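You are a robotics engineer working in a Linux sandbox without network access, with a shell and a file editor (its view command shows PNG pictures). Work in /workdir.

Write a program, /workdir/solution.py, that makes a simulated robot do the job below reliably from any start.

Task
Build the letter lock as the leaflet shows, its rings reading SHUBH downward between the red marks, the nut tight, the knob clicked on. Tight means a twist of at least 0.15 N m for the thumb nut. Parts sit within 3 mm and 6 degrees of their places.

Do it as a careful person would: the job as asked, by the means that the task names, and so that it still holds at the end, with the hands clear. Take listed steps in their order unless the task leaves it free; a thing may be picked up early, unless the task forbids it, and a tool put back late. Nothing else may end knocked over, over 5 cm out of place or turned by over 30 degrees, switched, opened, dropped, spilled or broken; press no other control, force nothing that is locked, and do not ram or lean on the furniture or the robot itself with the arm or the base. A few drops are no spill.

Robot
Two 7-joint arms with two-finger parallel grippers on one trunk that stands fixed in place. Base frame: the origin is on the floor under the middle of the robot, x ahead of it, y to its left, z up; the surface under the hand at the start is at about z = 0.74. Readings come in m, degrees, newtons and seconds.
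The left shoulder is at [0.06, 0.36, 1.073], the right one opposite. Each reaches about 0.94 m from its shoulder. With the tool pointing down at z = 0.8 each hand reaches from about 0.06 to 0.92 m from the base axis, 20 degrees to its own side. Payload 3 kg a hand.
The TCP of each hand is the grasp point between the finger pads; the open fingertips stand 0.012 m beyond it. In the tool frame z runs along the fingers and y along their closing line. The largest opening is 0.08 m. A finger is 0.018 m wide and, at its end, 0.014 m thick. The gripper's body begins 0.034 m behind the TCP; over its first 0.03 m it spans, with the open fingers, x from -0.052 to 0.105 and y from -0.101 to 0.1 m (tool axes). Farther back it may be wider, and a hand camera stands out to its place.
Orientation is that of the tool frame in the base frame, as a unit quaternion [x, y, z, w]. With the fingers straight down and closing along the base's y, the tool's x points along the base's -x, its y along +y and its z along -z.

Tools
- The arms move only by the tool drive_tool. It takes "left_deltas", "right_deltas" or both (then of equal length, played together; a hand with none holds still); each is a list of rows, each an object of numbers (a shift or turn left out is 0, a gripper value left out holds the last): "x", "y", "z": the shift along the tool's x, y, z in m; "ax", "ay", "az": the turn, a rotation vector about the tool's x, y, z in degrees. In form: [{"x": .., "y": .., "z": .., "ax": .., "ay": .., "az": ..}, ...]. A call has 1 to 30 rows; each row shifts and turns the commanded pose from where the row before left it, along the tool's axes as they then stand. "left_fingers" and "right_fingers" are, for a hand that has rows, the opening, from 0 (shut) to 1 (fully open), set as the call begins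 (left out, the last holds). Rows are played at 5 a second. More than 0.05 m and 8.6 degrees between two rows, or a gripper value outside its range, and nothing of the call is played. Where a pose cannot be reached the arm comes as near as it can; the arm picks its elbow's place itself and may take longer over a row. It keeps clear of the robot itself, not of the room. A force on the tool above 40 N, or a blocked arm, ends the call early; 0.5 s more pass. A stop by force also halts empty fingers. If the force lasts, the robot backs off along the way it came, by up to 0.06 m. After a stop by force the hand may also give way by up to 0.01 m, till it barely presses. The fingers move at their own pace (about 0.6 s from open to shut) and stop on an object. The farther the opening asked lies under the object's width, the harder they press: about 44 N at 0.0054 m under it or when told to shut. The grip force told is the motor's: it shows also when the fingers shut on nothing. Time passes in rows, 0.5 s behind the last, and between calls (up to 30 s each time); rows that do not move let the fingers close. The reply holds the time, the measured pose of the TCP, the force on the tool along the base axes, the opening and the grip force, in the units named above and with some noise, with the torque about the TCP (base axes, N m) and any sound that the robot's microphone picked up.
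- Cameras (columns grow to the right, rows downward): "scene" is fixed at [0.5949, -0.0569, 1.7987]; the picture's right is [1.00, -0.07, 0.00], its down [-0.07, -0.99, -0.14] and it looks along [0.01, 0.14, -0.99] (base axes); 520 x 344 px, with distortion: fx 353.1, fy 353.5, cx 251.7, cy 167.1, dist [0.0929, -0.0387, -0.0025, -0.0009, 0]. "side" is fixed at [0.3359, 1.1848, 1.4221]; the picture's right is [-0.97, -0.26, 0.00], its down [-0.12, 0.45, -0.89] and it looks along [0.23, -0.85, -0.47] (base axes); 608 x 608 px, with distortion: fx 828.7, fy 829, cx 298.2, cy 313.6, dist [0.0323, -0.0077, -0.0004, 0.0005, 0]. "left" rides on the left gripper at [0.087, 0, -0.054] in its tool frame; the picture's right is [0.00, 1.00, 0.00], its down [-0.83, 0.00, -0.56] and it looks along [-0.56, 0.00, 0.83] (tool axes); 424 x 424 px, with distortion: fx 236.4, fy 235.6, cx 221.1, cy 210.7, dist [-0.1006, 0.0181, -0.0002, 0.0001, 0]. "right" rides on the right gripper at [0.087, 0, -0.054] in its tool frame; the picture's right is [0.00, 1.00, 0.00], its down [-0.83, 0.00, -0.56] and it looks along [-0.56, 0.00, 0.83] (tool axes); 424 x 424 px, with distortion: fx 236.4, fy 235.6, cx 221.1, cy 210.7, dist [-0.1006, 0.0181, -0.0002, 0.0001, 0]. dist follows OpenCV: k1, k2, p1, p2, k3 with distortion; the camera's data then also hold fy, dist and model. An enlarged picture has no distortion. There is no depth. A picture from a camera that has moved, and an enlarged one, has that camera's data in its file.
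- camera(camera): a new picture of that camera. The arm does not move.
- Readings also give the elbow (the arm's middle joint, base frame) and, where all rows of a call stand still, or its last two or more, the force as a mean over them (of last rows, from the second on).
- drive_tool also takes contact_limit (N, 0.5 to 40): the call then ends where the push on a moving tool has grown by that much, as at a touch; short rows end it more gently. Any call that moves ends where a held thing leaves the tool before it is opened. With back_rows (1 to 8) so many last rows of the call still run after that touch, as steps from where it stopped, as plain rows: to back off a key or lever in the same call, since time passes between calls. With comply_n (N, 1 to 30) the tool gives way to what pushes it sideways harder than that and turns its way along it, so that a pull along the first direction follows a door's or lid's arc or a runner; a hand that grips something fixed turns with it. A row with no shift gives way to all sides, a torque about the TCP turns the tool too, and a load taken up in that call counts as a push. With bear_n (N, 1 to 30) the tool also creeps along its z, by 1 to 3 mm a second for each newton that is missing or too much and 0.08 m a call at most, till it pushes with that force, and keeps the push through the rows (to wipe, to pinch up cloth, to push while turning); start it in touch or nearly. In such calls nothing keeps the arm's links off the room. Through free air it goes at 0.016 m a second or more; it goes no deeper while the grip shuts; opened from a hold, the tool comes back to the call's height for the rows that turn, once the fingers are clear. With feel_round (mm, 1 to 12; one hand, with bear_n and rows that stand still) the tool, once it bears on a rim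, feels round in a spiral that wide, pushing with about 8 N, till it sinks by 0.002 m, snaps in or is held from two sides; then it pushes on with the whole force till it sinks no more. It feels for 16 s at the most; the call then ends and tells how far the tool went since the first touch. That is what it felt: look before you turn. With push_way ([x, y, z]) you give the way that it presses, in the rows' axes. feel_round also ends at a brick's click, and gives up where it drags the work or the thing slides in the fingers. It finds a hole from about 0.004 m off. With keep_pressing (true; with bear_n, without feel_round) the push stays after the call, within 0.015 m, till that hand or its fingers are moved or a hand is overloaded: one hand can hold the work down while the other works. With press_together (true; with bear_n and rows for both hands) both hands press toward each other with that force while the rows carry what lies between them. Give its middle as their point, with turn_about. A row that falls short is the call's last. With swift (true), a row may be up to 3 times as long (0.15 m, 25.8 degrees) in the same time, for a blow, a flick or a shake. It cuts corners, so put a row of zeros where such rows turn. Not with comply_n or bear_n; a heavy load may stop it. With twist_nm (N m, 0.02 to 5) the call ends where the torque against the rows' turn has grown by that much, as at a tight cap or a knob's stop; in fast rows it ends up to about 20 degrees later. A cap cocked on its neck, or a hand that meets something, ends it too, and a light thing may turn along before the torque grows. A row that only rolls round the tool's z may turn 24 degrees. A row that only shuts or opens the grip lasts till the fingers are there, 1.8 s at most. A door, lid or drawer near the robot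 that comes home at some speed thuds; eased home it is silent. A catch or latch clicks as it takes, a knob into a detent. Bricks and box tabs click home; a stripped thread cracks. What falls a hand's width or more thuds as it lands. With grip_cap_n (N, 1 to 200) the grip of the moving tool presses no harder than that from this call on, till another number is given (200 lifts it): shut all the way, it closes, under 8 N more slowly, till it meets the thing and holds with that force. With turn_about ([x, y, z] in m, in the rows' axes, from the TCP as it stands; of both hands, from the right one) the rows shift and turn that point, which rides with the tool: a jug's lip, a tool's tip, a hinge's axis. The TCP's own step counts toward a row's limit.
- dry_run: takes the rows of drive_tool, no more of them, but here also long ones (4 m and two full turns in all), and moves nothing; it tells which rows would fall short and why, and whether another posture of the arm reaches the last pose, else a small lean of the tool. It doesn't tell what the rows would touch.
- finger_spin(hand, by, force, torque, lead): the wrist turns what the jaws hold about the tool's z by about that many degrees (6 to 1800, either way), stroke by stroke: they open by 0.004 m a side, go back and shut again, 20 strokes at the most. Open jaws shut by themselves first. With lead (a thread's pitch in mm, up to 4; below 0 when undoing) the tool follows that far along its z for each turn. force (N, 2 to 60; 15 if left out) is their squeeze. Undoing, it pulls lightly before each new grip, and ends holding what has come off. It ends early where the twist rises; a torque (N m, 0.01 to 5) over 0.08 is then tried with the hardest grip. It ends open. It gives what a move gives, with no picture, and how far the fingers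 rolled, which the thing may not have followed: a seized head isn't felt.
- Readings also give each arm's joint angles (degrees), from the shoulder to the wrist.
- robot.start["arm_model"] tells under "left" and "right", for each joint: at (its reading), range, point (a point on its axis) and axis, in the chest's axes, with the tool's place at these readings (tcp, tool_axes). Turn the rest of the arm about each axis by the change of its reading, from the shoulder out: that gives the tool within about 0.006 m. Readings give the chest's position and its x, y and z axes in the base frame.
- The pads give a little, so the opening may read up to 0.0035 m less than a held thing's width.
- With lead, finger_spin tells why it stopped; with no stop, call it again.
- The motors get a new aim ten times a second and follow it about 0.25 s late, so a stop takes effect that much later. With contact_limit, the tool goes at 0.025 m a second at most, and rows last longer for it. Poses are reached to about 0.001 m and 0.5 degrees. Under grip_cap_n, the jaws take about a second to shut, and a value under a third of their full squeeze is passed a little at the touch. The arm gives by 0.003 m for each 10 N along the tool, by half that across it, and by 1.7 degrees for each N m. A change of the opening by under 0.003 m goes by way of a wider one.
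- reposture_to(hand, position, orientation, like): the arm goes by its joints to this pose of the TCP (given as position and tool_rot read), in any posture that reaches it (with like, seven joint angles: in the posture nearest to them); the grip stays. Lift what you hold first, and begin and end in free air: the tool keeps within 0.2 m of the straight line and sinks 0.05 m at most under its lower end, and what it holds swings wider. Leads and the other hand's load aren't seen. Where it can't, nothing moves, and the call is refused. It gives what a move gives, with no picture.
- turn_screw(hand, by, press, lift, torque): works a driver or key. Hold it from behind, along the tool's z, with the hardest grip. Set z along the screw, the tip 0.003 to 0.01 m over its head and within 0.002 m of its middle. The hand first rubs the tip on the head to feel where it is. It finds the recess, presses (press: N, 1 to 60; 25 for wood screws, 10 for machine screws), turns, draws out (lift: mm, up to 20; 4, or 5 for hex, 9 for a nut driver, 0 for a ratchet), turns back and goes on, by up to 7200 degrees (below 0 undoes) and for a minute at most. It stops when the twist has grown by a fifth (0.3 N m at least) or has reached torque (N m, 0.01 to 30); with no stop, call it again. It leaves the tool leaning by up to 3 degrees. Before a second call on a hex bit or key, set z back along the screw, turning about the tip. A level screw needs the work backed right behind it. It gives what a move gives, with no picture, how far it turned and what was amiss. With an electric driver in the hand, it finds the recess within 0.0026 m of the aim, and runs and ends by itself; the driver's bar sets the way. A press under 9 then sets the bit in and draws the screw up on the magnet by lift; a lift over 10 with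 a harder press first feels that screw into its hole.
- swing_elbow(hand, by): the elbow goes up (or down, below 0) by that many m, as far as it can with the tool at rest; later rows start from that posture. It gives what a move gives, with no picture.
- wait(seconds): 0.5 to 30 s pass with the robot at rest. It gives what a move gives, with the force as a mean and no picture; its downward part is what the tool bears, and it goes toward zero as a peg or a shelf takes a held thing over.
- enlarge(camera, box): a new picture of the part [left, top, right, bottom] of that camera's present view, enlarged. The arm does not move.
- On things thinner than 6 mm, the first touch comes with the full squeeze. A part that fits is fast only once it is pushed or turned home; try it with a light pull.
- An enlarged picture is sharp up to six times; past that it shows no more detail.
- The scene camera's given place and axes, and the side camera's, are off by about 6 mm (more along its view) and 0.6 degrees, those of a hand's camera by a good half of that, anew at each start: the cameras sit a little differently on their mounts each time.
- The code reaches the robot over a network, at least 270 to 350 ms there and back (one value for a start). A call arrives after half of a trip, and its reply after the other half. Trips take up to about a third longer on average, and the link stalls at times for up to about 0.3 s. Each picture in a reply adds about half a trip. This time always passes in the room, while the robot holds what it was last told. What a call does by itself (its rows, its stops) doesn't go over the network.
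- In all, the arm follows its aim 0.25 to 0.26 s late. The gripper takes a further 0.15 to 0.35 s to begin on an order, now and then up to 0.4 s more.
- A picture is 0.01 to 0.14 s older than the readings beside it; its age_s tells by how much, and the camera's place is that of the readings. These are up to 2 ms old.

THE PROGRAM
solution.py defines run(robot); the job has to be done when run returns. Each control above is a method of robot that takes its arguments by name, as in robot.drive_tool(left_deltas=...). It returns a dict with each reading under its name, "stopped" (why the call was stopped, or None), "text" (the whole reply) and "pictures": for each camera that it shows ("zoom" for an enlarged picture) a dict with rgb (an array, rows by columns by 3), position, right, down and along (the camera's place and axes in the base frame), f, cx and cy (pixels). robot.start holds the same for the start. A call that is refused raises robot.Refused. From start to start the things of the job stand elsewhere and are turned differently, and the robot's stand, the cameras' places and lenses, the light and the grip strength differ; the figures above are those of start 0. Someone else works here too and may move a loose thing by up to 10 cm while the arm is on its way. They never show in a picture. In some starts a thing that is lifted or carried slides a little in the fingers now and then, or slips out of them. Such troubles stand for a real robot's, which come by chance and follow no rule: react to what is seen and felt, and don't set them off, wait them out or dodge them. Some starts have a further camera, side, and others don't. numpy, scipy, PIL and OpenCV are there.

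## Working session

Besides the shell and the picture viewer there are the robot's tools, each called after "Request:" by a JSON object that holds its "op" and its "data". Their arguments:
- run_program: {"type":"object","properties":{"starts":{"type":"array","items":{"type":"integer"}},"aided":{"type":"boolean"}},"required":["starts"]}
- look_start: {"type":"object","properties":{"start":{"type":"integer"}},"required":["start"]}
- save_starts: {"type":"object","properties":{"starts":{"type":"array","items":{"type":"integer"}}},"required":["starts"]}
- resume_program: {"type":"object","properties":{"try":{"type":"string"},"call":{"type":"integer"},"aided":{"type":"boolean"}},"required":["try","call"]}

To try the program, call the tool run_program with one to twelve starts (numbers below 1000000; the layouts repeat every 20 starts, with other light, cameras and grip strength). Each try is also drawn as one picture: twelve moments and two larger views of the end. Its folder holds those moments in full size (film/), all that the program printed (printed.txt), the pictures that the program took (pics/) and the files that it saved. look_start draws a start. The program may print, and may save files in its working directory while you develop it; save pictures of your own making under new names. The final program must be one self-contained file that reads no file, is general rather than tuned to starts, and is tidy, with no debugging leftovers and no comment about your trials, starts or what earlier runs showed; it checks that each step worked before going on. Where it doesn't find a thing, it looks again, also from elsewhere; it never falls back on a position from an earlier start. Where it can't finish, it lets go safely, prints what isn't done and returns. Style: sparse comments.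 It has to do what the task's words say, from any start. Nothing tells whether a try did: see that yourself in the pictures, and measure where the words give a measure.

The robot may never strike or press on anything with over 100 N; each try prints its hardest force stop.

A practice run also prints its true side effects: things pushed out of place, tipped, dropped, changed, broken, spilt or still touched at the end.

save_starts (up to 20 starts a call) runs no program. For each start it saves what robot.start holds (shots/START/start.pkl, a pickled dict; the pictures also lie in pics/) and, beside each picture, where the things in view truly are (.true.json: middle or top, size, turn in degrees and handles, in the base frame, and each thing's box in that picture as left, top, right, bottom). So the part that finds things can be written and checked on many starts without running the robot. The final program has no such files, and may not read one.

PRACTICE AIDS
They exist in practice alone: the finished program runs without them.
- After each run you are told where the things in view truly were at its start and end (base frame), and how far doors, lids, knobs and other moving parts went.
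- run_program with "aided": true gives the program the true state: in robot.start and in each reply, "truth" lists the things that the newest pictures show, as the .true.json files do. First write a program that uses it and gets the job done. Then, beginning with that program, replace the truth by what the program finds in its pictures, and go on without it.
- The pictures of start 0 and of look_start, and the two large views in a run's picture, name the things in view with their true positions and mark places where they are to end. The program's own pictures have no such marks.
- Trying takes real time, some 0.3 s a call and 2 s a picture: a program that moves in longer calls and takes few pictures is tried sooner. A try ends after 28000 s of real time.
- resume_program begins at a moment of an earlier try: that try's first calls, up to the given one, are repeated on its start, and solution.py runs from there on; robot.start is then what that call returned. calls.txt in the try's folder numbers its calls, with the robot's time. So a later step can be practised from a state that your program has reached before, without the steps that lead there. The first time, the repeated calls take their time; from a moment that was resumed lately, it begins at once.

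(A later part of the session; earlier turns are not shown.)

```bash
cd /workdir && cat src/d_bench.py src/dd_plan.py
```

```text
def grid(half_x, half_y, z, step=0.006):
    return np.array([(x, y, z) for x in np.linspace(-half_x, half_x, int(2 * half_x / step) + 2)
                     for y in np.linspace(-half_y, half_y, int(2 * half_y / step) + 2)])


class Bench:
    """What is known of the mat and of the things on it."""
    NEST = grid(0.058, 0.04, Plate.height) + [0.018, 0, 0]
    HOLDERS = {"bar": grid(0.017, 0.017, 0.007), "plate": grid(0.04, 0.02, 0) + [0.018, 0, 0]}

    def __init__(self):
        self.mat_z = TABLE_Z + MAT_THICKNESS
        self.mat, self.mat_half = None, None
        self.base = None
        self.loose, self.built, self.holders = [], [], {}
        self.missed, self.refuted = [], []

    @property
    def floor(self):
        return self.mat_z + CLEARANCE

    @property
    def levels(self):
        return [self.mat_z, self.mat_z - MAT_THICKNESS]

    @property
    def parts(self):
        return self.loose + self.built + [self.base]

    @property
    def columns(self):
        """The lock as it stands, for telling what it hides."""
        return np.array([(*part.frame[:2, 3], part.frame[2, 3] + part.shape.height, part.shape.radius)
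                         for part in self.built if part.kind != "hub"]).reshape(-1, 4)

    def levels_near(self, distance):
        """The heights at which a part may rest this far from the lock."""
        tops = [part.frame[2, 3] + part.shape.height for part in [self.base] + self.built[-1:]]
        return self.levels + (tops if distance < 0.09 else [])

    def find_mat(self, pictures):
        step, corner = 0.003, np.array([0.3, -0.75])
        places = np.dstack([*(np.indices((270, 500)) * step + corner[:, None, None]), np.full((270, 500), self.mat_z)])
        mask = np.zeros(places.shape[:2], np.uint8)
        for picture in pictures:
            pixels = picture.project(places)
            mask |= picture.shows(pixels) & is_mat(picture.sample(cv2.blur(picture.rgb, (5, 5)), pixels))
        _, labels, stats, _ = cv2.connectedComponentsWithStats(cv2.morphologyEx(mask, cv2.MORPH_OPEN, np.ones((5, 5))))
        if len(stats) < 2 or stats[1:, cv2.CC_STAT_AREA].max() * step ** 2 < 0.05:
            raise Trouble("the mat was not found")
        cells = np.argwhere(labels == 1 + stats[1:, cv2.CC_STAT_AREA].argmax()) * step + corner
        skew = (cv2.minAreaRect(cells.astype(np.float32))[2] + 45) % 90 - 45
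        axes = turn("z", skew)
        low, high = np.percentile(cells @ axes[:2, :2], [0.3, 99.7], axis=0)
        self.mat, self.mat_half = pose(axes @ np.r_[(low + high) / 2, 0], axes), (high - low) / 2 + MAT_RIM

    def inside_mat(self, points):
        return (self.mat_half - np.abs(apply(np.linalg.inv(self.mat), points)[..., :2])).min(axis=-1)

    def level(self, points):
        return np.where(self.inside_mat(points) > 0, *self.levels)

    def before_leaflet(self, points):
        """Distance from the plane in which the leaflet leans back behind the mat."""
        local = apply(np.linalg.inv(self.mat), points) - [self.mat_half[0] + 0.046, 0, self.levels[1]]
        return local @ [-np.cos(np.radians(30)), 0, np.sin(np.radians(30))]

    def supports(self, part):
        """Whether there is something to lie on where the part seems to be."""
        on_mat = part.bottom > np.mean(self.levels)
        on_lock = self.base and gap(part.middle, self.base.middle) < 0.075
        return (self.inside_mat(part.middle) * (1 if on_mat else -1) > -0.008 and self.before_leaflet(part.middle) > 0
                and (on_lock or part.bottom < self.mat_z + 0.02))

    def failures(self, part):
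        """How often the hand has failed to get a part that seemed to lie like this."""
        return sum(np.linalg.norm(other.middle - part.middle) < 0.004
                   and angle_between(other.frame[:3, 2], part.frame[:3, 2]) < 20 for other in self.missed)

    def likelihood(self, part):
        """How plausible a pose is (0 to 1): not sunk into the ground, seldom above it, and not yet tried in vain."""
        cloud = part.cloud
        height = (cloud[:, 2] - np.where(self.inside_mat(cloud) > MAT_RIM, *self.levels)).min()
        return np.interp(height / MM, [-4, -2, 2, 4], [0.4, 1, 1, 0.95]) * 0.92 ** self.failures(part)

    def promise(self, part, picture):
        """How much a likeness counts (0 to 1): less amid the edges of other things, and where it has proved false."""
        pixel = picture.project(part.middle)
        taken = any(gap(picture.ground(pixel, other.middle[2]), other.middle) < other.shape.radius
                    for other in self.parts if not other.doubted and other.tilt < 3)
        cluttered = self.inside_mat(part.middle) < 0.02 or gap(part.middle, self.base.middle) < 0.075
        refuted = sum(gap(part.middle, place) < 0.012 for place in self.refuted)
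        return 0.7 ** sum([int(taken), int(cluttered), refuted]) * (1 - picture.hides(part.cloud).mean())

    def allows(self, part):
        return self.supports(part) and not (self.base and gap(part.middle, self.base.middle) < 0.045)

    def knows(self, part):
        return any(other.kind.replace("base", "plate") == part.kind and not other.doubted and other.tilt < 3
                   and np.linalg.norm(other.middle - part.middle) < 0.005 for other in self.parts)

    def admits(self, part):
        return self.supports(part) and not self.knows(part)

    def update(self, pictures, kinds=FACES):
        """Takes over the parts that the pictures show and forgets those that they show to be gone."""
        found = distinct([part for view in pictures for part in find_upright(view, kinds, self.levels, self.allows)])

        def gone(old):
            views = [view for view in pictures if view.shows(view.project(old.cloud), 8).all()]
            successors = [new.kind for new in found if new.overlaps(old)]
            if old.kind == "bar" and not old.doubted:  # It mirrors the mat and is easily missed.
                return "bar" in successors
            return successors or views and (old.doubted or not any(shows_face(view, old) for view in views))

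        self.loose = found + [old for old in self.loose if not gone(old)]

    def put(self, part):
        """Adds a loose part in place of what it was mistaken for."""
        self.loose = [part] + [old for old in self.loose if np.linalg.norm(old.middle - part.middle) > 0.008
                               and not (old.doubted and old.overlaps(part) or old.kind == part.kind == "bar")]
        return part

    def obstacles(self, ignored):
        rim = grid(*self.mat_half, self.mat_z)
        rim = rim[np.isclose(np.abs(rim[:, :2]), self.mat_half).any(axis=1)]
        clouds = [part.cloud for part in self.parts if part is not ignored] + list(self.holders.values())
        return np.vstack(clouds + [apply(self.mat, rim), apply(self.base.frame, self.NEST)])

    def clearance(self, tools, opening, ignored=None):
        """How far the hand keeps from everything at each tool frame; the fingertips may come close from above."""
        boxes, points = hand_boxes(opening), self.obstacles(ignored)
        points = points[np.linalg.norm(points - tools[0][:3, 3], axis=1) < 0.16]
        corners, tips, room = box_corners(boxes), np.arange(8 * len(boxes)) < 16, []
        for tool in tools:
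            placed = apply(tool, corners)
            high = apply(np.linalg.inv(tool), points[points[:, 2] > placed[:, 2].min() - 0.0005])
            room.append(min(box_distance(boxes, high).min(initial=1), self.before_leaflet(placed).min(),
                            (placed[:, 2] - self.level(placed) + 0.02 * tips).min()))
        return np.array(room)

    def way_out(self, part, distance):
        """The level shift of this length that takes the part farthest from all that stands round it."""
        points = self.obstacles(part)
        points = points[points[:, 2] > part.bottom + 0.002]

        def room(cloud):
            return min(cdist(cloud[:, :2], points[:, :2]).min(), self.before_leaflet(cloud).min(),
                       np.abs(self.inside_mat(cloud)).min() + 0.005)

        return max(circle(distance, 0, 24), key=lambda shift: sum(room(part.cloud + shift / n) for n in (1, 2, 5)))

    def free_spots(self, part):
        """Places on the mat with room round them, the roomiest near the lock first."""
        points = self.obstacles(part)
        spots = apply(self.mat, grid(*(self.mat_half - 0.04), self.mat_z, 0.02))
        room = np.array([np.linalg.norm(points[:, :2] - spot[:2], axis=1).min() for spot in spots])
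        room -= np.linalg.norm(part.shape.cloud[:, :2], axis=1).max()
        merit = np.minimum(room, 0.045) - 0.1 * np.linalg.norm(spots - self.base.frame[:3, 3] + [0.1, 0, 0], axis=1)
        chosen = []
        for index in np.argsort(-merit):
            if room[index] > 0.015 and all(gap(spots[index], other) > 0.05 for other in chosen):
                chosen.append(spots[index])
        return chosen[:12]


class Grip:
    """Where the pads may take a part, in mm: its width there, the place on it and the room under the fingertips."""

    def __init__(self, width, height, room, along=0, yaws=range(-180, 180, 5)):
        self.width, self.room, self.yaws = width * MM, room * MM, yaws
        self.middle = np.array([along, 0, height]) * MM
        self.opening = self.width + SPARE

    def hold(self, part, yaw, lean):
        """The tool frame, in the part's own, that clears the ground as the part lies now and as it will stand."""
        axes, place = tool_axes(yaw, lean), self.middle
        tips = fingertips(self.opening) @ axes.T
        for up in [part.frame[2, :3], UP][:2 if abs(lean) <= MAX_DIRECT_LEAN else 1]:
            way = up - (up @ axes[:, 1]) * axes[:, 1]
            lack = (part.shape.cloud @ up).min() + self.room - ((tips + place) @ up).min()
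            place = place + max(lack, 0) * way / (way @ up)
        return pose(place, axes)

    def takes(self, part, hold):
        """Whether the pads cover their place and nothing else of the hand touches the part."""
        to_tool = np.linalg.inv(hold)
        boxes = np.vstack([hand_boxes(self.width + 0.001), hand_boxes(self.opening)[:2]])
        return (np.abs(apply(to_tool, self.middle)).max() < 0.011
                and box_distance(boxes, apply(to_tool, part.shape.cloud)).min() > 0)


LEANS = (0, 15, 30, 40)
MAX_DIRECT_LEAN = 100
# A part's first grip is the one with which it is mounted.
GRIPS = {"hub": [Grip(22, 6.5, 3), Grip(32, 0.7, 1.2)], "ring": [Grip(44, 5.2, 1.6)], "spacer": [Grip(26, 4, 1.4)],
         "bar": [Grip(13, 67, 1.5)], "plate": [Grip(28, 4, 1.2, 34, (-180, 0)), Grip(48, 4, 1.2)],
         "nut": [Grip(30.4, 6, 3.2)], "knob": [Grip(17, 7, 3)]}
MEETING_PLACE = np.array([0.5, 0.0, 1.0])


class Plan:
    """One way to take a part: the arm, the grip and the tool's frame on the part, and where it will go."""

    def __init__(self, arm, part, grip, hold, cost, goal=None):
        self.arm, self.part, self.grip, self.hold, self.cost, self.goal = arm, part, grip, hold, cost, goal

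    @property
    def tool(self):
        return self.part.frame @ self.hold

    @property
    def lean(self):
        return round(np.degrees(np.arctan2(self.hold[2, 0], -self.hold[2, 2])))


class Planner:
    def __init__(self, bench, arms):
        self.bench, self.arms, self.failed = bench, arms, []

    def costs(self, tools, opening, ignored=None):
        """How awkward each tool frame is for each arm."""
        tools = np.array(tools)
        room = self.bench.clearance(tools, opening, ignored)
        cost = np.where(room > 0.0025, 150 * np.maximum(0.012 - room, 0), np.inf)
        for tool in self.failed:
            near = np.linalg.norm(tools[:, :3, 3] - tool[:3, 3], axis=1) < 0.012
            cost += 4 * near * (tools[:, :3, 1] @ tool[:3, 1]) ** 6
        costs, free = np.tile(cost, (2, 1)), np.isfinite(cost)
        for arm, row in zip(self.arms, costs if free.any() else []):
            raised = [arm.raised(tool, self.bench.floor) for tool in tools[free]]
            strain = np.maximum(arm.chain.inverse(tools[free])[1], arm.chain.inverse(raised)[1])
            row[free] += np.where(strain < 1.6, 2 * strain + 3 * strain ** 3, np.inf)
            row += 3 * gap(tools[0, :3, 3], arm.chain.points[0])
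        return costs

    def direct(self, part, step, ignored=None):
        """The easiest way to carry an upright part to its seat with one grip, if there is one."""
        grip, seat = GRIPS[part.kind][0], self.bench.base.frame @ step.seat
        yaws, shape = np.array(grip.yaws), (2, len(step.leans), len(grip.yaws))
        holds = np.array([grip.hold(part, yaw, lean) for lean in step.leans for yaw in yaws])
        pick, place = (self.costs(frame @ holds, grip.opening, ignored or part).reshape(shape)
                       for frame in (part.frame, seat))
        spin = wrap(yaws[None] - yaws[:, None])
        if step.letter or part.spin:
            extra = np.where(spin == 0, 0, np.inf if part.spin else 8 + 0.02 * np.abs(spin))
        else:
            extra = 0.002 * np.abs(wrap(spin + bearing(seat[:3, 0]) - bearing(part.frame[:3, 0])))
        total = pick[..., None] + place[..., None, :] + extra
        if not np.isfinite(total.min()):
            return None
        arm, lean, start, end = np.unravel_index(total.argmin(), total.shape)
        return Plan(self.arms[arm], part, grip, holds[lean * len(yaws) + start], total.min(),
                    seat @ pose(axes=turn("z", spin[start, end])))

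    def picks(self, part):
        """All the ways to take the part as it lies, the easiest first."""
        plans = []
        for rank, grip in enumerate(GRIPS[part.kind]):
            ways = [(yaw, lean) for yaw in grip.yaws if yaw % 10 == 0 for lean in range(-180, 180, 5)]
            ups = np.array([part.frame[2, :3] @ tool_axes(*way) for way in ways])
            holds = [grip.hold(part, *way) for way, up in zip(ways, ups) if up[2] < -0.6 and abs(up[1]) < 0.45]
            holds = [hold for hold in holds if grip.takes(part, hold)]
            for arm, costs in zip(self.arms, self.costs(part.frame @ holds, grip.opening, part) if holds else []):
                plans += [Plan(arm, part, grip, hold, cost + rank + 10 * abs((part.frame @ hold)[2, 1]))
                          for hold, cost in zip(holds, costs) if np.isfinite(cost)]
        return sorted(plans, key=lambda plan: plan.cost)

    def spots(self, part, step):
        """Free places on the mat, those first from which the part can go straight to its seat."""
        axes = (self.bench.base.frame @ step.seat)[:3, :3]
        spots = [pose(spot, axes) for spot in self.bench.free_spots(part)]
        good = (spot for spot in spots if self.direct(Part(part.kind, spot), step, part))
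        return list(itertools.islice(good, 4)) or spots

    def rest(self, plan, spots):
        """The easiest frame in which to leave the part on one of the spots: upright, or so nearly that it settles."""
        part, best = plan.part, (np.inf, None)
        tips = (0,) if part.kind == "bar" or part.spin else (0, -9, 9, -18, 18)
        ways = [(spin, tip) for spin in ((0, -20, 20) if part.spin else range(-180, 180, 20)) for tip in tips]
        attitude = [turn("z", spin) @ rotation(tip * plan.hold[:3, 1]) for spin, tip in ways]
        extra = [0.3 * abs(tip) + 0.05 * abs(spin) * bool(part.spin) for spin, tip in ways]
        for spot in spots if abs(plan.lean) <= MAX_DIRECT_LEAN else []:
            goals = np.array([spot @ pose(-(part.shape.cloud @ axes[2]).min() * UP, axes) for axes in attitude])
            costs = self.costs(goals @ plan.hold, plan.grip.opening, part)[self.arms.index(plan.arm)] + extra
            if costs.min() < best[0]:
                best = costs.min(), goals[costs.argmin()]
        return best[1]

    def handovers(self, plan):
        """Ways for the other hand to take the part from its top: plans whose goals are where the hands meet."""
        taker, upright = self.arms[1 - self.arms.index(plan.arm)], Part(plan.part.kind, np.eye(4))
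        giver = apply(plan.hold, box_points(hand_boxes(plan.grip.opening)[:8]))
        side = np.sign(taker.home[1, 3])
        meetings = np.array([pose(MEETING_PLACE, turn("z", 90 * side + heading) @ turn("y", tilt) @ turn("z", spin))
                             for heading in (-25, 0, 25) for tilt in (50, 70, 90, 110) for spin in range(0, 360, 15)])

        def effort(arm, hold):
            joints, strain = arm.chain.inverse(meetings @ hold)
            return strain + 0.01 * np.abs(joints[:, 5] - 85)

        giving = np.where(side * (meetings @ plan.hold)[:, 1, 2] > 0.5, effort(plan.arm, plan.hold), np.inf)
        best = {}
        for grip in GRIPS[upright.kind]:
            for yaw, lean in itertools.product((yaw for yaw in grip.yaws if yaw % 10 == 0), (0, 20)):
                hold = grip.hold(upright, yaw, lean)
                boxes = np.vstack([hand_boxes(grip.opening), hand_boxes(grip.width)[:2]])
                room = box_distance(boxes, apply(np.linalg.inv(hold), giver)).min()
                if room > 0.003 and grip.takes(upright, hold):
                    costs = giving + effort(taker, hold) + 0.005 * lean + 80 * max(0.006 - room, 0)
                    for group, index in enumerate(costs.reshape(-1, 24).argmin(axis=1) + np.arange(0, len(costs), 24)):
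                        if costs[index] < (best[group].cost if group in best else 2):
                            best[group] = Plan(taker, plan.part, grip, hold, costs[index], meetings[index])
        return sorted(best.values(), key=lambda option: option.cost)

    def relay(self, part, spots):
        """A plan, if any, that takes the part so that it can be left upright on a spot, and the handovers it needs."""
        picks = {}
        for plan in self.picks(part):
            picks.setdefault((plan.arm, plan.grip, plan.lean), plan)
        for plan in sorted(picks.values(), key=lambda plan: plan.cost + 0.05 * abs(plan.lean)):
            if self.rest(plan, spots) is not None:
                return plan, []
        for plan in sorted(picks.values(), key=lambda plan: plan.cost - 0.05 * abs(plan.lean)):
            options = self.handovers(plan)[:6] if abs(plan.lean) > MAX_DIRECT_LEAN else []
            options = [option for option in options if self.rest(option, spots) is not None]
            if options:
                return plan, options
        return None, []

    def drag(self, part, shift):
        """The arm and the tool frame with which shut fingertips can press on the part all along the shift."""
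        cloud, tools = part.cloud, []
        ways = np.array(list(itertools.product((-0.5, -0.2, 0.3), range(-180, 180, 15), range(-45, 46, 15))))
        for reach, yaw, lean in ways:
            spot, axes = part.middle + reach * part.shape.radius * unit(shift), tool_axes(yaw, lean)
            distances = np.linalg.norm(cloud[:, :2] - spot[:2], axis=1)
            spot[2] = cloud[distances < distances.min() + 0.008, 2].max() - 0.002
            tips = fingertips(0) @ axes.T
            tools.append(pose(spot - tips[tips[:, 2] < tips[:, 2].min() + 1e-4].mean(axis=0), axes))
        costs = sum(self.costs([shifted(tool, share * shift) for tool in tools], 0, part) for share in (0, 0.5, 1))
        # Set down behind a round top, the fingertips push the part on even as they slide off it.
        costs += 8 * ways[:, 0] + 0.04 * np.abs(ways[:, 2])
        if not np.isfinite(costs.min()):
            raise Trouble(f"the {part.kind} cannot be reached")
        arm, index = np.unravel_index(costs.argmin(), costs.shape)
        return self.arms[arm], tools[index]
```

```bash
cd /workdir && head -c 29000 src/e_job.py
```

```text
WORD = "SHUBH"
NUT_TWIST = 0.25
THREAD_PITCH = 1.25
TIP_HEIGHT = 0.097
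LETTER_TOLERANCE = 2.5
ATTEMPTS = 12
MAT_SURVEY = (0.55, 0.78), (0.42, 0.21, 0.0, -0.21, -0.42)
TABLE_SURVEY = (0.36, 0.59, 0.8), (0.54, 0.32, 0.11, -0.11, -0.32, -0.54)


class Step:
    """A part's seat on the base, the height at which it starts to enter, and the last stretch that takes force."""

    def __init__(self, kind, height, mouth=TIP_HEIGHT, along=0.0, letter=None, leans=LEANS, forced=0.0):
        self.kind, self.letter, self.leans, self.depth, self.forced = kind, letter, leans, mouth - height, forced
        self.seat = pose([along, 0, height], turn("z", -90 if letter else 0))

    def __str__(self):
        return f"ring {self.letter}" if self.letter else self.kind


def leaflet():
    steps = []
    for level, letter in enumerate(reversed(WORD)):
        foot = Plate.height + level * SHAPES["hub"].height
        steps += [Step("hub", foot), Step("ring", foot + 0.0014, foot + SHAPES["hub"].height, letter=letter)]
    return steps + [Step("spacer", 0.07), Step("bar", 0.001, 0.008, Plate.span), Step("plate", 0.078),
                    Step("nut", 0.086, leans=(0,), forced=0.008), Step("knob", 0.087, along=Plate.span, forced=0.003)]


class Lookout:
    """Moves the hand cameras about to find the parts."""

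    def __init__(self, bench, arms):
        self.bench, self.arms, self.active = bench, arms, arms[0]
        self.demand = 1.0

    def use(self, arm):
        """Sends all arms but this one out of the way."""
        self.active = arm or self.active
        for other in self.arms:
            if other is not arm and other.off(other.home) > 0.02:
                other.travel(other.home, self.bench.floor)
        return arm

    def overview(self, place, distance=0.30, half=0.125, **options):
        arm = self.use(min(self.arms, key=lambda arm: gap(place, arm.chain.points[0])))
        arm.travel(arm.best_viewpoint(place, distance, rise=8, **options), self.bench.floor)
        return arm, arm.look(place, half)

    def side_view(self, arm, place, half, round_by=0, distance=0.19):
        wanted = unit(turn("z", round_by) @ unit((place - arm.chain.points[0]) * [1, 1, 0]) - UP)
        self.use(arm).travel(arm.best_viewpoint(place, distance, wanted, rise=-10), self.bench.floor)
        return arm.look(place, half)

    def survey(self, xs, ys):
        views = []
        for row, y in enumerate(ys):
            for x in xs[::-1] if row % 2 else xs:
                with contextlib.suppress(OutOfReach):
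                    views.append(self.overview(np.array([x, y, self.bench.mat_z]), 0.34, 0.15, yaws=(-90, 0, 90)))
        return views

    def map_parts(self, views, kinds=FACES):
        self.bench.update([picture for _, picture in views], kinds)
        note("map", " ".join(f"{p.kind[:2]}{p.support * 100:.0f}" for p in sorted(self.bench.loose, key=lambda p: p.kind)))  #D

    def calibrate(self, arm):
        """Finds how the arm's camera is mounted from views all round a hub or ring; returns the mat's height."""
        side = np.sign(arm.home[1, 3])
        parts = sorted(self.bench.loose, key=lambda part: gap(part.middle, [0.55, 0.2 * side]))
        for part in [part for part in parts if part.frame[2, 3] == self.bench.mat_z][:4]:
            pictures = []
            for yaw, lean, distance, rise in ((-70, 0, 0.22, 0), (-70, 30, 0.22, 0), (0, 10, 0.34, 25),
                                              (0, -10, 0.22, -20), (70, 0, 0.22, 0), (85, 40, 0.2, -15),
                                              (85, 40, 0.33, 20)):
                tool = arm.viewpoint(part.middle, distance, side * yaw, lean, rise)[0]
                if arm.chain.inverse([arm.raised(tool, self.bench.floor)])[1][0] < 1:
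                    self.use(arm).travel(tool, self.bench.floor)
                    pictures.append(arm.look(part.middle, part.shape.radius + 0.016))
            if len(pictures) >= 5:
                mounting, frame, support = fit_mounting(pictures, part.shape, part.frame, arm.mounting)
                note("cal", arm.side, mounting[:3, 3] / MM, rotation_vector(mounting[:3, :3]), frame[:3, 3] / MM, support)  #D
                if support > 0.5:
                    arm.mounting = mounting
                    return frame[2, 3]
        raise Trouble(f"the {arm.side} camera could not be calibrated")

    def find_base(self):
        plates = sorted((part for part in self.bench.loose if part.kind == "plate"), key=lambda part: part.middle[0])
        for round_by, rough in itertools.product((0, 60, -60), plates):
            arm, above = self.overview(rough.middle, 0.26, 0.07)
            for part in find_upright(above, ["plate"], self.bench.levels, self.bench.allows):
                aslant = self.side_view(arm, part.middle + 0.04 * UP, 0.07, round_by, 0.26)
                guess = shifted(part.frame, (self.bench.mat_z + STANDS["base"] - part.frame[2, 3]) * UP)
                frame, support = fit_shape([above, aslant], SHAPES["base"], guess, SLIDE + RISE + SPIN)
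                tip = fit_shape([aslant], TIP, shifted(frame, (TIP_HEIGHT - TIP.height) * UP), SLIDE, 0.002)[1]
                note("base", frame[:3, 3] / MM, bearing(frame[:3, 0]), support, tip)  #D
                if support > 0.33 and tip > 0.33:
                    self.bench.base = Part("base", pose([*frame[:2, 3], guess[2, 3]], frame[:3, :3]))
                    self.bench.loose = [part for part in self.bench.loose if self.bench.allows(part)]
                    return
        raise Trouble("the spindle was not found")

    def prepare(self, survey):
        self.use(None)
        views = self.survey(*survey)
        self.bench.find_mat([picture for _, picture in views])
        self.map_parts(views, ["ring", "hub"])
        self.bench.mat_z = min(self.calibrate(arm) for arm in self.arms[::-1])
        for arm, picture in views:
            picture.mount(arm.mounting)
        self.bench.loose.clear()
        self.map_parts(views)
        self.find_base()

    def locate(self, step, astray):
        """A loose part for this step, as fresh pictures show it; one that went astray near that place comes first."""
        part = self.find_astray(step, [self.overview(astray)]) if astray is not None else None
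        part = part or self.find_known(step)
        for survey in (MAT_SURVEY, TABLE_SURVEY):
            if not part:
                views = self.survey(*survey)
                self.map_parts(views)
                part = self.find_known(step) or self.find_astray(step, views + [self.overview(self.bench.base.middle)])
        if not part:
            self.demand *= 0.75
            raise Trouble(f"no {step.kind} was found")
        self.bench.refuted.clear()
        return part

    def find_known(self, step):
        def rank(part):
            by_lock = gap(part.middle, self.bench.base.middle) < 0.085
            return (part.middle[0] + 0.3 * abs(part.middle[1]) - 2 * min(part.clarity, 0.85) - 0.2 * by_lock
                    + 0.2 * self.bench.failures(part))

        for old in sorted((part for part in self.bench.loose if part.kind == step.kind), key=rank):
            arm, above = self.overview(old.middle)
            self.bench.update([above])
            found = [part for part in self.bench.loose
                     if part.kind == step.kind and part.tilt < 3 and above.shows(above.project(part.middle))]
            for part in sorted(found, key=lambda part: gap(part.middle, old.middle)):
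                seen = self.examine(arm, part, above, step.letter)
                if seen:
                    return seen
                part.doubted = True
        return None

    def find_astray(self, step, views):
        bench, places = self.bench, []
        for arm, above in views:
            levels = bench.levels_near(0 if above.shows(above.project(bench.base.middle)) else 1)
            for guesses in find_fallen(above, step.kind, levels, bench.admits):
                merits = [guess.clarity + guess.all_round_clarity(above) for guess in guesses]
                places.append((max(merits), guesses[np.argmax(merits)], above, arm, guesses))
        for _ in range(min(len(places), 5 + len(views) // 2)):
            places.sort(key=lambda place: place[0] * bench.promise(*place[1:3]))
            merit = places[-1][0]  #D
            best, above, arm, guesses = places.pop()[1:]
            bench.refuted.append(best.middle)
            with contextlib.suppress(OutOfReach):
                aslant = [self.side_view(arm, best.middle, best.size + 0.025, angle) for angle in (-50, 50)]
                part = settle(above, aslant, guesses, bench.likelihood)
                note("astray", step.kind, merit, part.middle / MM, "tilt", part.tilt, np.array([part.all_round_clarity(p) for p in [above, *aslant]]) * 100, [bool(shows_body(p, part)) for p in aslant], part.clarity, bench.knows(part))  #D
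                show(aslant[0], [(part.shape, part.frame)])  #D
                keep(step.kind, above, aslant, part)  #D
                if bench.knows(part) or not part.stands_out([above, *aslant], self.demand):
                    continue
                if part.tilt > 4:
                    return bench.put(part)
                level = Part(part.kind, pose(part.frame[:3, 3], turn("z", bearing(part.frame[:3, 0]))))
                seen = self.examine(arm, level, above, step.letter)
                if seen:
                    return seen
        return None

    def examine(self, arm, part, above, letter):
        """Confirms a part that lies flat from the side and finds what it stands on and how it is turned."""
        freedom, bench = SLIDE + RISE + part.spin, self.bench
        for round_by in (0, 55):
            aslant = self.side_view(arm, part.middle, part.size + 0.014, round_by)
            seen = part.fitted([aslant], freedom, 0.009)
            change = orientation(aslant, seen, letter) if seen.clarity > 0.4 * self.demand else None
            if change is not None:
                seen = Part(part.kind, seen.frame @ change).fitted([aslant], freedom)
            note("examine", part.kind, seen.frame[:3, 3] / MM, seen.clarity, "tilt", seen.tilt)  #D
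            show(aslant, [(part.shape, seen.frame)])  #D
            if change is not None and seen.clarity > 0.65 * self.demand:
                seen = Part(part.kind, part.frame @ change).fitted([above, aslant], freedom, 0.009)
                levels = bench.levels_near(gap(seen.middle, bench.base.middle))
                drops = np.array(levels + [bench.mat_z + STANDS.get(part.kind, 0)]) - seen.bottom
                if np.abs(drops).min() < 0.003:
                    seen.frame = shifted(seen.frame, drops[np.abs(drops).argmin()] * UP)
                return bench.put(seen)
        return None

    def seated(self, step):
        """The step's part if it is on its seat or just over it, a ring with its x to its letter."""
        seat = Part(step.kind, shifted(self.bench.base.frame @ step.seat, step.forced / 2 * UP))
        freedom = [(1, 0, 0, 0, 0, 0), (0, 1, 0, 0, 0, 0), (0, 0, 0.3 + step.forced / MM, 0, 0, 0)] + seat.spin
        for round_by in (0, 55):
            picture = self.side_view(self.active, seat.middle, seat.size + 0.014, round_by)
            part = seat.fitted([picture], freedom, 0.003 + step.forced / 2)
            note("seated", (part.frame - self.bench.base.frame @ step.seat)[:3, 3] / MM, part.clarity)  #D
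            show(picture, [(part.shape, part.frame)])  #D
            if part.clarity > 0.55 and gap(part.middle, seat.middle) < 0.0035:
                change = orientation(picture, part, step.letter) if step.letter else np.eye(4)
                if change is not None and change[2, 2] > 0:
                    place = seat.frame[:3, 3] + (part.frame - seat.frame)[2, 3] * UP * bool(step.forced)
                    return Part(step.kind, pose(place, (part.frame @ change)[:3, :3]))
        return None


class Job:
    def __init__(self, robot):
        self.bench = Bench()
        self.arms = [Arm(robot, side, self.bench) for side in ("left", "right")]
        self.lookout, self.planner = Lookout(self.bench, self.arms), Planner(self.bench, self.arms)
        self.steps = leaflet()
        self.source, self.astray = None, None
        self.faults = Trouble, robot.Refused, ValueError, cv2.error

    def take(self, plan):
        arm, part, across = self.lookout.use(plan.arm), plan.part, plan.tool[:3, 1]
        way = unit(UP - across[2] * across)
        arm.travel(shifted(plan.tool, 0.035 * way), self.bench.floor, opening=plan.grip.opening)
        arm.move([shifted(plan.tool, 0.035 * way)], step=0.02, rest=1)
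        picture = arm.look(part.middle, part.size + 0.016)
        seen = part.fitted([picture], SLIDE + RISE + part.spin, 0.008)
        note("pick", part.kind, arm.side, bearing(-plan.tool[:3, 0]), plan.lean, (seen.frame - part.frame)[:3, 3] / MM, seen.clarity, "cost", plan.cost)  #D
        if picture.hides(part.cloud).mean() < 0.4:
            if seen.clarity < 0.45 * self.lookout.demand or gap(seen.middle, part.middle) > 0.003:
                raise Trouble(f"the {part.kind} is no longer where it was seen")
            part.frame = pose([*seen.frame[:2, 3], part.frame[2, 3]], seen.frame[:3, :3])
        self.planner.failed.append(plan.tool)
        self.grip(plan, part.frame, way)
        self.planner.failed.pop()
        self.bench.missed.clear()
        self.bench.loose.remove(part)
        self.source = part.frame
        if part.kind in STANDS and part.bottom > self.bench.mat_z + 0.002 and part.tilt < 3:
            self.bench.holders[part.kind] = apply(part.frame, Bench.HOLDERS[part.kind])

    @staticmethod
    def grip(plan, frame, way):
        arm, kind, tool = plan.arm, plan.part.kind, frame @ plan.hold
        if not (arm.steer(tool, [0.02, 0.006], 0.003, 4, way) and arm.steer(tool, [0.002, 0], 0.0007, 4, way)):
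            if (arm.pose - tool)[:3, 3] @ way > 0.002:
                raise Trouble(f"the fingers met something on their way to the {kind}")
            arm.move([shifted(arm.aim, 0.0007 * way)])
        held = np.linalg.inv(arm.pose) @ frame
        held[1, 3] = 0
        arm.set_fingers(0)
        note("grip", arm.opening / MM, arm.reading("gripper_force"), arm.reading("ft_force"))  #D
        if not -0.0045 < arm.opening - plan.grip.width < 0.002:
            raise Trouble(f"the grip on the {kind} failed")
        arm.held, arm.grip = Part(kind, held), plan.grip

    def lift(self, arm):
        arm.move([shifted(arm.aim, 0.02 * UP)], step=0.004)

    def release(self, arm):
        arm.let_go()
        arm.move([shifted(arm.aim, 0.015 * UP)], step=0.005)

    def put_down(self, arm, goal):
        part, tool = Part(arm.held.kind, goal, arm.held.support), goal @ np.linalg.inv(arm.held.frame)
        arm.travel(tool, self.bench.floor)
        arm.move([shifted(tool, 0.03 * UP)], step=0.02)
        if arm.steer(tool, [0.005], 0.003, 4):
            arm.steer(tool, [-0.006], 0.0005, 2.5)
        note("put", goal[:3, 3] / MM, part.tilt, (arm.pose - tool)[:3, 3] / MM)  #D
        self.release(arm)
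        self.astray = part.middle if part.tilt > 20 else None
        self.bench.put(Part(part.kind, goal, PLAIN_SUPPORT[part.kind]))

    @staticmethod
    def meet(giver, options):
        """Brings the hands face to face in the first of the ways that both arms can go."""
        for plan in options:
            try:
                giver.swing(plan.goal @ np.linalg.inv(giver.held.frame))
                plan.arm.set_fingers(plan.grip.opening)
                plan.arm.swing(giver.pose @ giver.held.frame @ plan.hold @ pose(-0.1 * UP))
                return plan
            except OutOfReach:
                continue
        raise Trouble("the hands cannot meet")

    def hand_over(self, giver, options):
        """Turns the part over by passing it to the other hand; returns the plan by which that now holds it."""
        giver.travel(giver.home, self.bench.floor)
        try:
            plan = self.meet(giver, options)
            frame = giver.pose @ giver.held.frame
            self.grip(plan, frame, -(frame @ plan.hold)[:3, 2])
            giver.let_go()
            return plan
        finally:
            for arm in sorted(self.arms, key=lambda arm: bool(arm.held)):
                if not arm.held:
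                    arm.let_go()
                if gap(arm.pose[:3, 3], MEETING_PLACE) < 0.15:
                    arm.follow([arm.aim @ pose(-0.06 * UP)], step=0.01)
                    arm.swing(arm.home)

    def drag(self, part):
        """Draws a part into the open under the tips of the shut fingers."""
        shift = self.bench.way_out(part, 0.035)
        arm, tool = self.planner.drag(part, shift)
        self.lookout.use(arm).travel(tool, self.bench.floor, opening=0.001)
        arm.move([shifted(tool, 0.03 * UP)], step=0.02)
        self.planner.failed.append(tool)
        self.astray = part.middle + shift / 2
        if not arm.steer(tool, [0.01, -0.008], 0.001, 2.5):
            note("drag", (arm.pose - tool)[:3, 3] / MM, shift / MM, arm.reading("ft_force"), arm.side, bearing(-tool[:3, 0]), angle_between(tool[:3, 2], -UP))  #D
            arm.follow([shifted(arm.aim, shift)], step=0.003, bear_n=4)
            note("dragged", (arm.pose - tool)[:3, 3] / MM, arm.reading("ft_force"))  #D
        part.doubted = True
        self.lift(arm)

    def relay(self, part, step):
        """Moves a part to a free spot and leaves it upright there, or drags it if it cannot be gripped."""
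        spots = self.planner.spots(part, step)
        plan, handovers = self.planner.relay(part, spots)
        if not plan:
            self.drag(part)
            return
        self.take(plan)
        self.lift(plan.arm)
        if handovers:
            plan = self.hand_over(plan.arm, handovers)
        goal = self.planner.rest(plan, spots)
        if goal is None:
            raise Trouble(f"there is no place for the {part.kind}")
        self.put_down(self.lookout.use(plan.arm), goal)

    @staticmethod
    def check_hold(arm, picture):
        """Measures where the part now sits between the fingers."""
        tool, to_tool = arm.pose, np.linalg.inv(arm.pose)
        expected = Part(arm.held.kind, tool @ arm.held.frame)

        def behind_hand(points):
            x, y, z = apply(to_tool, points).T
            return (np.abs(y) > arm.grip.width / 2 - 0.001) & (np.abs(x + 0.008) < 0.022) | (z < -0.026 - 0.39 * x)

        part = expected.fitted([picture], SLIDE, 0.002, behind_hand)
        note("hold", (part.frame - expected.frame)[:3, 3] / MM, part.clarity, arm.opening / MM, truth_of(expected, tool))  #D
        show(picture, [(part.shape, part.frame)])  #D
        across = tool[:3, 1]
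        if part.clarity < 0.75 or gap(part.middle, expected.middle) > 0.002:
            freedom = [(2, 0, 0, 0, 0, 0), (0, 2, 0, 0, 0, 0), (0, 0, 2, 0, 0, 0), (0, 0, 0, *(2 * across))]
            sunk = [Part(part.kind, shifted(expected.frame, -drop * UP)) for drop in (0, 0.003, 0.006, 0.009)]
            slid = max((trial.fitted([picture], freedom, 0.003, behind_hand) for trial in sunk),
                       key=lambda trial: trial.clarity)
            note("SLID", (slid.frame - expected.frame)[:3, 3] / MM, rotation_vector(slid.frame[:3, :3] @ expected.frame[:3, :3].T), slid.clarity)  #D
            show(picture, [(part.shape, slid.frame)])  #D
            if slid.clarity > part.clarity + 0.1 and (part.kind != "bar" or slid.bottom < expected.bottom - 0.001):
                part = slid
        if part.clarity < 0.42:
            raise Trouble(f"the {part.kind} has shifted in the fingers")
        # The fingers centre the part, so an offset across them is the camera's error.
        error = ((part.middle - expected.middle) @ across) * across
        picture.mount(np.linalg.inv(picture.nominal) @ shifted(picture.frame, -error))
        arm.held.frame = to_tool @ shifted(part.frame, -error)

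    @staticmethod
    def lower(arm, tool, depth):
        """Slides the held part from over the mouth down to its seat, shifting it a little where it catches."""
        arm.steer(tool, [depth + 0.005, depth + 0.002], 0.001, 4)
        slow = np.arange(depth - 0.001, max(depth - 0.014, 0.002), -0.003)
        fast = np.linspace(depth - 0.013, 0.003, int(depth / 0.025) + 2)[1:] if depth > 0.017 else []
        centre, spread = tool, MM
        for aside in (spiral(22) * [1, 0.75, 0]) @ turn("z", bearing(tool[:3, 0])).T:
            aimed, height = shifted(centre, spread * aside), arm.pose[2, 3] - tool[2, 3]
            if (arm.steer(aimed, [h for h in slow if h < height], 0.0005, 4)
                    and arm.steer(aimed, [h for h in fast if h < height], 0.002, 6)):
                arm.steer(aimed, [-0.008], 0.0004, 2.5)
            height = arm.pose[2, 3] - tool[2, 3]
            note("lower", (arm.pose - tool)[:3, 3] / MM, arm.reading("ft_force"))  #D
            if height < min(0.004, depth / 2):
                return
            if height < depth - 0.005 and centre is tool:
                centre, spread = aimed, 0.4 * MM
            arm.move([shifted(arm.aim, 0.002 * UP)], step=0.001)
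        raise Trouble(f"the {arm.held.kind} stopped {height / MM:.0f} mm over its seat")

    def mount(self, arm, step, seat):
        """Carries the held part to the lock, lines it up with the spindle or the bar and lowers it."""
        tip = shifted(seat, (self.bench.base.frame[2, 3] + TIP_HEIGHT - TIP.height - seat[2, 3]) * UP)
        tool = seat @ np.linalg.inv(arm.held.frame)
        back = -unit(tool[:3, 0] * [1, 1, 0]) * (arm.held.shape.radius + 0.012)
        arm.travel(shifted(tool, back), tip[2, 3] + 0.022)
        picture = arm.look(apply(arm.pose, arm.held.middle) - 0.25 * back, arm.held.size + 0.022)
        self.check_hold(arm, picture)
        if step.kind not in ("bar", "plate"):
            frame, support = fit_shape([picture], TIP, tip, SLIDE, 0.002)
            note("tip", (frame - tip)[:3, 3] / MM, support)  #D
            if support > 0.5 and gap(frame[:3, 3], tip[:3, 3]) < 0.003:
                seat = shifted(seat, frame[:3, 3] - tip[:3, 3])
                self.bench.base.frame = shifted(self.bench.base.frame, frame[:3, 3] - tip[:3, 3])
        tool = shifted(seat, step.forced * UP) @ np.linalg.inv(arm.held.frame)
        arm.move([shifted(tool, (arm.aim[2, 3] - tool[2, 3]) * UP)], step=0.01)
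        if not arm.steer(tool, [step.depth - step.forced + 0.008], 0.003, 4):
            raise Trouble(f"the {step} met something on its way down")
        self.lower(arm, tool, step.depth - step.forced)

    @staticmethod
    def screw(arm, seat):
        """Tells whether the nut is down and resists the twist; if not, runs it down."""
        turns = ((arm.pose @ arm.held.frame)[2, 3] - seat[2, 3]) / THREAD_PITCH / MM
        before = arm.reading("ft_torque")[2]
        resisted = arm.follow([arm.aim @ pose(axes=turn("z", 30))], swing=1.2, twist_nm=NUT_TWIST)
        note("twist", turns, before, arm.reading("ft_torque")[2], bool(resisted), arm.opening / MM)  #D
        if arm.lost:
            raise Trouble("the nut slipped out of the fingers")
        if turns < 2.5 and (resisted or abs(arm.reading("ft_torque")[2] - before) > NUT_TWIST):
            return True
        arm.held, spin = None, dict(hand=arm.side, force=15, torque=NUT_TWIST)
        if resisted:  # It has started askew.
            arm.call("finger_spin", by=-120, lead=-THREAD_PITCH, **spin)
        for _ in range(max(int(turns), 0) + 2):
            stopped = arm.call("finger_spin", by=360, lead=THREAD_PITCH, **spin)
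            arm.aim = arm.pose
            note("spin", arm.pose[:3, 3] / MM, arm.opening / MM, arm.reply["fingers rolled"], arm.reply["strokes"], arm.reply.get("heard"))  #D
            if stopped:
                break
        return False

    @staticmethod
    def click(arm):
        """Presses the knob on till it holds against a light pull."""
        for force in (8, 16, 26):
            arm.follow([shifted(arm.aim, -0.008 * UP)], step=0.0005, contact_limit=force)
            home = arm.pose[2, 3]
            note("click", arm.pose[:3, 3] / MM, arm.reply.get("heard"))  #D
            resisted = arm.follow([shifted(arm.aim, 0.004 * UP)], step=0.0004, contact_limit=2.5)
            note("pull", arm.pose[:3, 3] / MM, bool(resisted), arm.reply.get("heard"))  #D
            if resisted and not arm.lost and arm.pose[2, 3] < home + 0.0015:
                arm.follow([shifted(arm.aim, -0.004 * UP)], step=0.0005, contact_limit=4)
                return True
        raise Trouble("the knob does not click on")

    def advance(self, step, part, on_seat):
        """Mounts and fastens the part, or else gets it nearer to that; tells whether it is fast."""
        plan = self.planner.direct(part, step) if part.tilt < 3 else None
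        self.astray = part.middle if on_seat or part.tilt >= 3 and self.bench.failures(part) < 2 else None
        self.bench.missed.append(Part(part.kind, part.frame))
        if not plan:
            self.relay(part, step)
            return False
        self.take(plan)
        arm = plan.arm
        if not (on_seat and step.forced):
            self.lift(arm)
            self.mount(arm, step, plan.goal)
        self.astray = plan.goal[:3, 3]
        fast = self.screw(arm, plan.goal) if step.kind == "nut" else step.kind != "knob" or self.click(arm)
        self.release(arm)
        return fast

    def recover(self, step):
        """Leaves both hands empty, with whatever they held set down."""
        for arm in self.arms:
            if arm.held and not arm.lost:
                stuck = arm.follow([arm.raised(arm.aim, self.bench.floor)], step=0.004, contact_limit=8)
                if not stuck:
                    plan = Plan(arm, arm.held, arm.grip, np.linalg.inv(arm.held.frame), 0)
                    goal = self.planner.rest(plan, self.planner.spots(arm.held, step))
                    self.put_down(arm, self.source if goal is None else goal)
            if arm.held:
                self.astray = np.r_[arm.pose[:2, 3], self.bench.mat_z]
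            arm.let_go()

    def fit(self, step):
        """Works on a step till a fresh look shows it done."""
        tried = fast = troubled = False
        self.lookout.demand, tolerance = 1.0, LETTER_TOLERANCE
        for _ in range(ATTEMPTS):
            try:
                if troubled:
                    self.recover(step)
                troubled, part = False, self.lookout.seated(step) if tried else None
                seat = self.bench.base.frame @ step.seat
                if part and step.letter:  #D
                    note("letter", wrap(bearing(part.frame[:3, 0]) - bearing(seat[:3, 0])))  #D
                if part and self.is_done(step, part.frame, seat, fast, tolerance):
                    self.bench.built.append(Part(step.kind, seat))
                    self.astray = None
                    return
                tried, fast, tolerance = True, False, min(tolerance + 0.5 * bool(part), 4.5)
                found = self.bench.put(part) if part else self.lookout.locate(step, self.astray)
                fast = self.advance(step, found, bool(part))
            except self.faults as trouble:
                print(f"{step}: {trouble}")
                note("TROUBLE", repr(trouble))  #D
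                troubled = True
                if self.lookout.demand < 0.5:
                    break
        raise Trouble(f"the {step} could not be fitted")

    @staticmethod
    def is_done(step, frame, seat, fast, tolerance):
        if step.forced:
            return fast and frame[2, 3] < seat[2, 3] + 0.003
        return not step.letter or angle_between(frame[:3, 0], seat[:3, 0]) < tolerance

    def prepare(self):
        for survey in (MAT_SURVEY, TABLE_SURVEY, MAT_SURVEY):
            try:
                return self.lookout.prepare(survey)
            except self.faults as trouble:
                print(trouble)
                note("TROUBLE", repr(trouble))  #D
        raise Trouble("the work place was not recognised")

    def finish(self):
        """Sets down whatever is held and takes both hands clear."""
        for _ in range(3):
            try:
                if len(self.bench.built) < len(self.steps) and self.bench.base:
                    self.recover(self.steps[len(self.bench.built)])
                return self.lookout.use(None)
            except self.faults as trouble:
                print(trouble)
        return None
```

```bash
cd /workdir && tail -c +29001 src/e_job.py; echo ------; cat final_tail.py; echo ------; cat devtail.py; echo ------; cat injtail.py; echo ------; cat checktail.py
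```

```text
------
def run(robot):
    job = Job(robot)
    try:
        job.prepare()
        for step in job.steps:
            job.fit(step)
        print("The lock is built.")
    except Trouble as trouble:
        print(f"Giving up, as {trouble}. Not done:", ", ".join(map(str, job.steps[len(job.bench.built):])))
    finally:
        job.finish()
------
import pickle, base64, zlib, time, sys
np.set_printoptions(precision=1, suppress=True, linewidth=200)
LOG = []; CAP = 3500
class Proxy:
    def __init__(s, robot): s.r = robot; s.n = 0; s.start = robot.start; s.Refused = robot.Refused; s.t = 0; s.last = robot.start
    def __getattr__(s, name):
        f = getattr(s.r, name)
        def call(**k):
            if s.t > CAP and not s.__dict__.get('capped'): s.capped = True; raise KeyError('time cap')
            s.n += 1; out = INJECT(f, k) if name == 'drive_tool' else f(**k); s.t = out.get('time_s', s.t); s.last = out
            if name == 'enlarge': open('sides.txt', 'a').write(k['camera'] + '\n')
            if out.get('stopped') or out.get('heard'):
                LOG.append(f"   [{s.n} {name}] {str(out.get('stopped'))[:110]} " + ('HEARD ' + str(out['heard']) if out.get('heard') else ''))
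            return out
        return call
PX = None
INJECT = lambda f, k: f(**k)
def note(*a):
    LOG.append(f"{PX.n:4d} {PX.t:6.1f} " + ' '.join(f"{x:.2f}" if isinstance(x, (float, np.floating)) else str(x) for x in a))
    open('log.txt', 'w').write('\n'.join(LOG) + '\n')
SHOWN = []
NAMES={'steel hub':'hub','letter ring':'ring','copper spacer':'spacer','shackle bar':'bar','end plate':'plate','thumb nut':'nut','bar knob':'knob','lock spindle':'base'}
def truth_of(part, tool):
    T = [t for t in PX.last.get('truth') or [] if NAMES.get(t['name']) == part.kind]
    if not T: return ''
    t = min(T, key=lambda t: np.linalg.norm(t['centre'] - part.middle))
    f = unit(tool[:3, 0] * [1, 1, 0]); d = (t['centre'] - part.middle) / MM
    return f"TRUE fwd {d @ f:.1f} side {d @ tool[:3, 1]:.1f} up {d[2]:.1f} tilt {t['tilt']}"
def show(pic, items):
    im = pic.rgb[..., ::-1].copy()
    for shape, frame in items:
        for p in pic.project(apply(frame, visible_edges(pic, shape, frame)[:, :3])):
            cv2.circle(im, tuple(np.round(p * 4).astype(int)), 3, (0, 255, 0), -1, cv2.LINE_AA, 2)
    cv2.imwrite(f'fit_{PX.n:04d}_{len(SHOWN):03d}.jpg', im); SHOWN.append(1)
    pickle.dump(({k: v for k, v in pic.__dict__.items() if k not in ('gx', 'gy', 'grain')}, [f for _, f in items]), open(f'fit_{PX.n:04d}.pkl', 'wb'))
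def keep(kind, above, aslant, part):
    strip = lambda pic: {k: v for k, v in pic.__dict__.items() if k not in ('gx', 'gy', 'grain')}
    pickle.dump(dict(kind=kind, pics=[strip(p) for p in [above, *aslant]], frame=part.frame, truth=PX.last.get('truth')), open(f'astray_{PX.n:04d}.pkl', 'wb'))
def snapshot(job, index):
    b = job.bench
    P = lambda parts: [(p.kind, p.frame, p.support) for p in parts]
    st = dict(index=index, n=PX.n, bench={k: v for k, v in b.__dict__.items() if k not in ('base', 'loose', 'built')}, base=P([b.base]), loose=P(b.loose), built=P(b.built),
              arms=[dict(mounting=a.mounting, aim=a.aim, reply={k: v for k, v in a.reply.items() if k.startswith(a.side)}) for a in job.arms],
              start={k: (v if k != 'pictures' else {s: dict(v[s], rgb=np.zeros((424, 424, 0))) for s in ('left', 'right')}) for k, v in PX.start.items() if k in ('arm_model', 'pictures', 'chest position', 'chest axes')})
    T = PX.last.get('truth') or []
    R = sorted((t['centre'][2], t['yaw']) for t in T if t['name'] == 'letter ring' and gap(t['centre'], b.base.frame[:3, 3]) < .01)
    if R: note('yaws', [float(wrap(y - [-112.5, 67.5, 157.5, -112.5, -22.5][int(round((z - .7785) / .0124)) % 5])) for z, y in R], [t['yaw'] for t in T if t['name'] == 'lock spindle'])
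    pickle.dump(st, open(f'state_{index:02d}.pkl', 'wb')); note('== step', index, job.steps[index] if index < len(job.steps) else 'end', 'call', PX.n)
def begin(robot):
    global PX
    PX = Proxy(robot)
    if not STATE: PX.job = Job(PX); return PX.job, None
    st = pickle.loads(zlib.decompress(base64.b64decode(STATE)))
    PX.start = dict(robot.start, **st['start'], **st['arms'][0]['reply'], **st['arms'][1]['reply']); PX.n = st['n']
    job = Job(PX); b = job.bench; b.__dict__.update(st['bench'])
    b.base = Part(*st['base'][0]); b.loose = [Part(*p) for p in st['loose']]; b.built = [Part(*p) for p in st['built']]
    for a, d in zip(job.arms, st['arms']): a.__dict__.update(d)
    return job, st['index']
def run(robot):
    job, first = begin(robot)
    try:
        if first is None: job.prepare(); first = 0
        for index in range(first, min(LAST, len(job.steps))):
            snapshot(job, index); job.fit(job.steps[index])
        snapshot(job, index + 1)
    except Exception as e:
        import traceback; note(traceback.format_exc()); print(repr(e))
    job.finish(); note('finished')
    print(PX.n, PX.t)
------
DROP = dict(left=None, rng=None, count=0)
_lift = Job.lift
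def lift(self, arm):
    if not arm.held: return _lift(self, arm)
    if DROP['rng'] is None: DROP['rng'] = np.random.default_rng(int(PX.start['left_position'][0] * 1e4) + SEED)
    rng = DROP['rng']; p = {'hub': .2, 'ring': .2}.get(arm.held.kind, .4)
    DROP['left'] = None
    _lift(self, arm)
    if rng.random() < p and DROP['count'] < 5: DROP['left'] = rng.choice([0, 1, 1, 1, 1, 2, 2])
Job.lift = lift
def INJECT(f, k):
    side = 'left' if 'left_deltas' in k else 'right'; arm = PX.job.arms[side == 'right']
    if DROP['left'] is None or not arm.held or 'contact_limit' in k or side + '_fingers' in k: return f(**k)
    if DROP['left'] > 0: DROP['left'] -= 1; return f(**k)
    DROP['left'] = None; DROP['count'] += 1; key = side + '_deltas'; rows = k[key]; i = int(DROP['rng'].integers(0, len(rows)))
    if i: f(**{key: rows[:i]}); PX.n += 1
    zero = [dict(x=0.0)]
    f(**{key: (rows[i:i + 3] + zero * 3)[:4], side + '_fingers': float((arm.opening + .008) / .08)})
    out = dict(f(**{key: zero * 4, side + '_fingers': 0.0})); PX.n += 2
    T = [t for t in PX.r.camera(camera='scene').get('truth') or [] if NAMES.get(t['name']) == arm.held.kind]
    known = [p.middle for p in PX.job.bench.parts]
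    T = [t for t in T if min(np.linalg.norm(t['centre'] - m) for m in known) > .004]
    note('INJECT', arm.held.kind, 'at', np.array(out[side + '_position']) / MM, [(np.array(t['centre']) / MM, t['tilt']) for t in T])
    out['stopped'] = 'the held thing left the tool (injected)'
    return out
------
def endcheck(job):
    b, L = job.bench, job.lookout; PX.capped = True; DROP['count'] = 99
    axis = b.base.frame[:3, 3]
    arm = L.use(job.arms[int(axis[1] < 0)]); place = axis + [-0.022, 0, 0.048]
    arm.travel(arm.best_viewpoint(place, 0.25, unit(np.array([1, 0, -0.55])), rise=8, yaws=(-15, 0, 15)), b.floor)
    cv2.imwrite('front.png', arm.look(place, 0.06).rgb[..., ::-1])
    for index in (14, 13):
        step = job.steps[index]; old = b.built.pop(index)
        part = b.put(L.seated(step) or old); plan = job.planner.direct(part, step); job.take(plan); arm = plan.arm
        if index == 14:
            z = arm.pose[2, 3]; stop = arm.follow([shifted(arm.aim, 0.005 * UP)], step=0.0003, contact_limit=4)
            note('CHECK knob', bool(stop), 'rose', (arm.pose[2, 3] - z) / MM, arm.reply.get('heard'), arm.lost)
        else:
            arm.follow([], rest=3); zero = arm.reading('ft_torque')[2]; T = []
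            for k in range(14):
                arm.follow([arm.aim @ pose(axes=turn('z', -0.5 if k < 10 else -3))], rest=2); T.append(arm.reading('ft_torque')[2] - zero)
            note('CHECK nut undo', round(float(zero), 2), np.array(T) * 100)
        job.release(arm); b.built.insert(index, old)
_finish = Job.finish
def finish(self):
    if len(self.bench.built) == 15:
        try: endcheck(self)
        except Exception:
            import traceback; note('CHECK failed', traceback.format_exc())
    _finish(self)
Job.finish = finish
```

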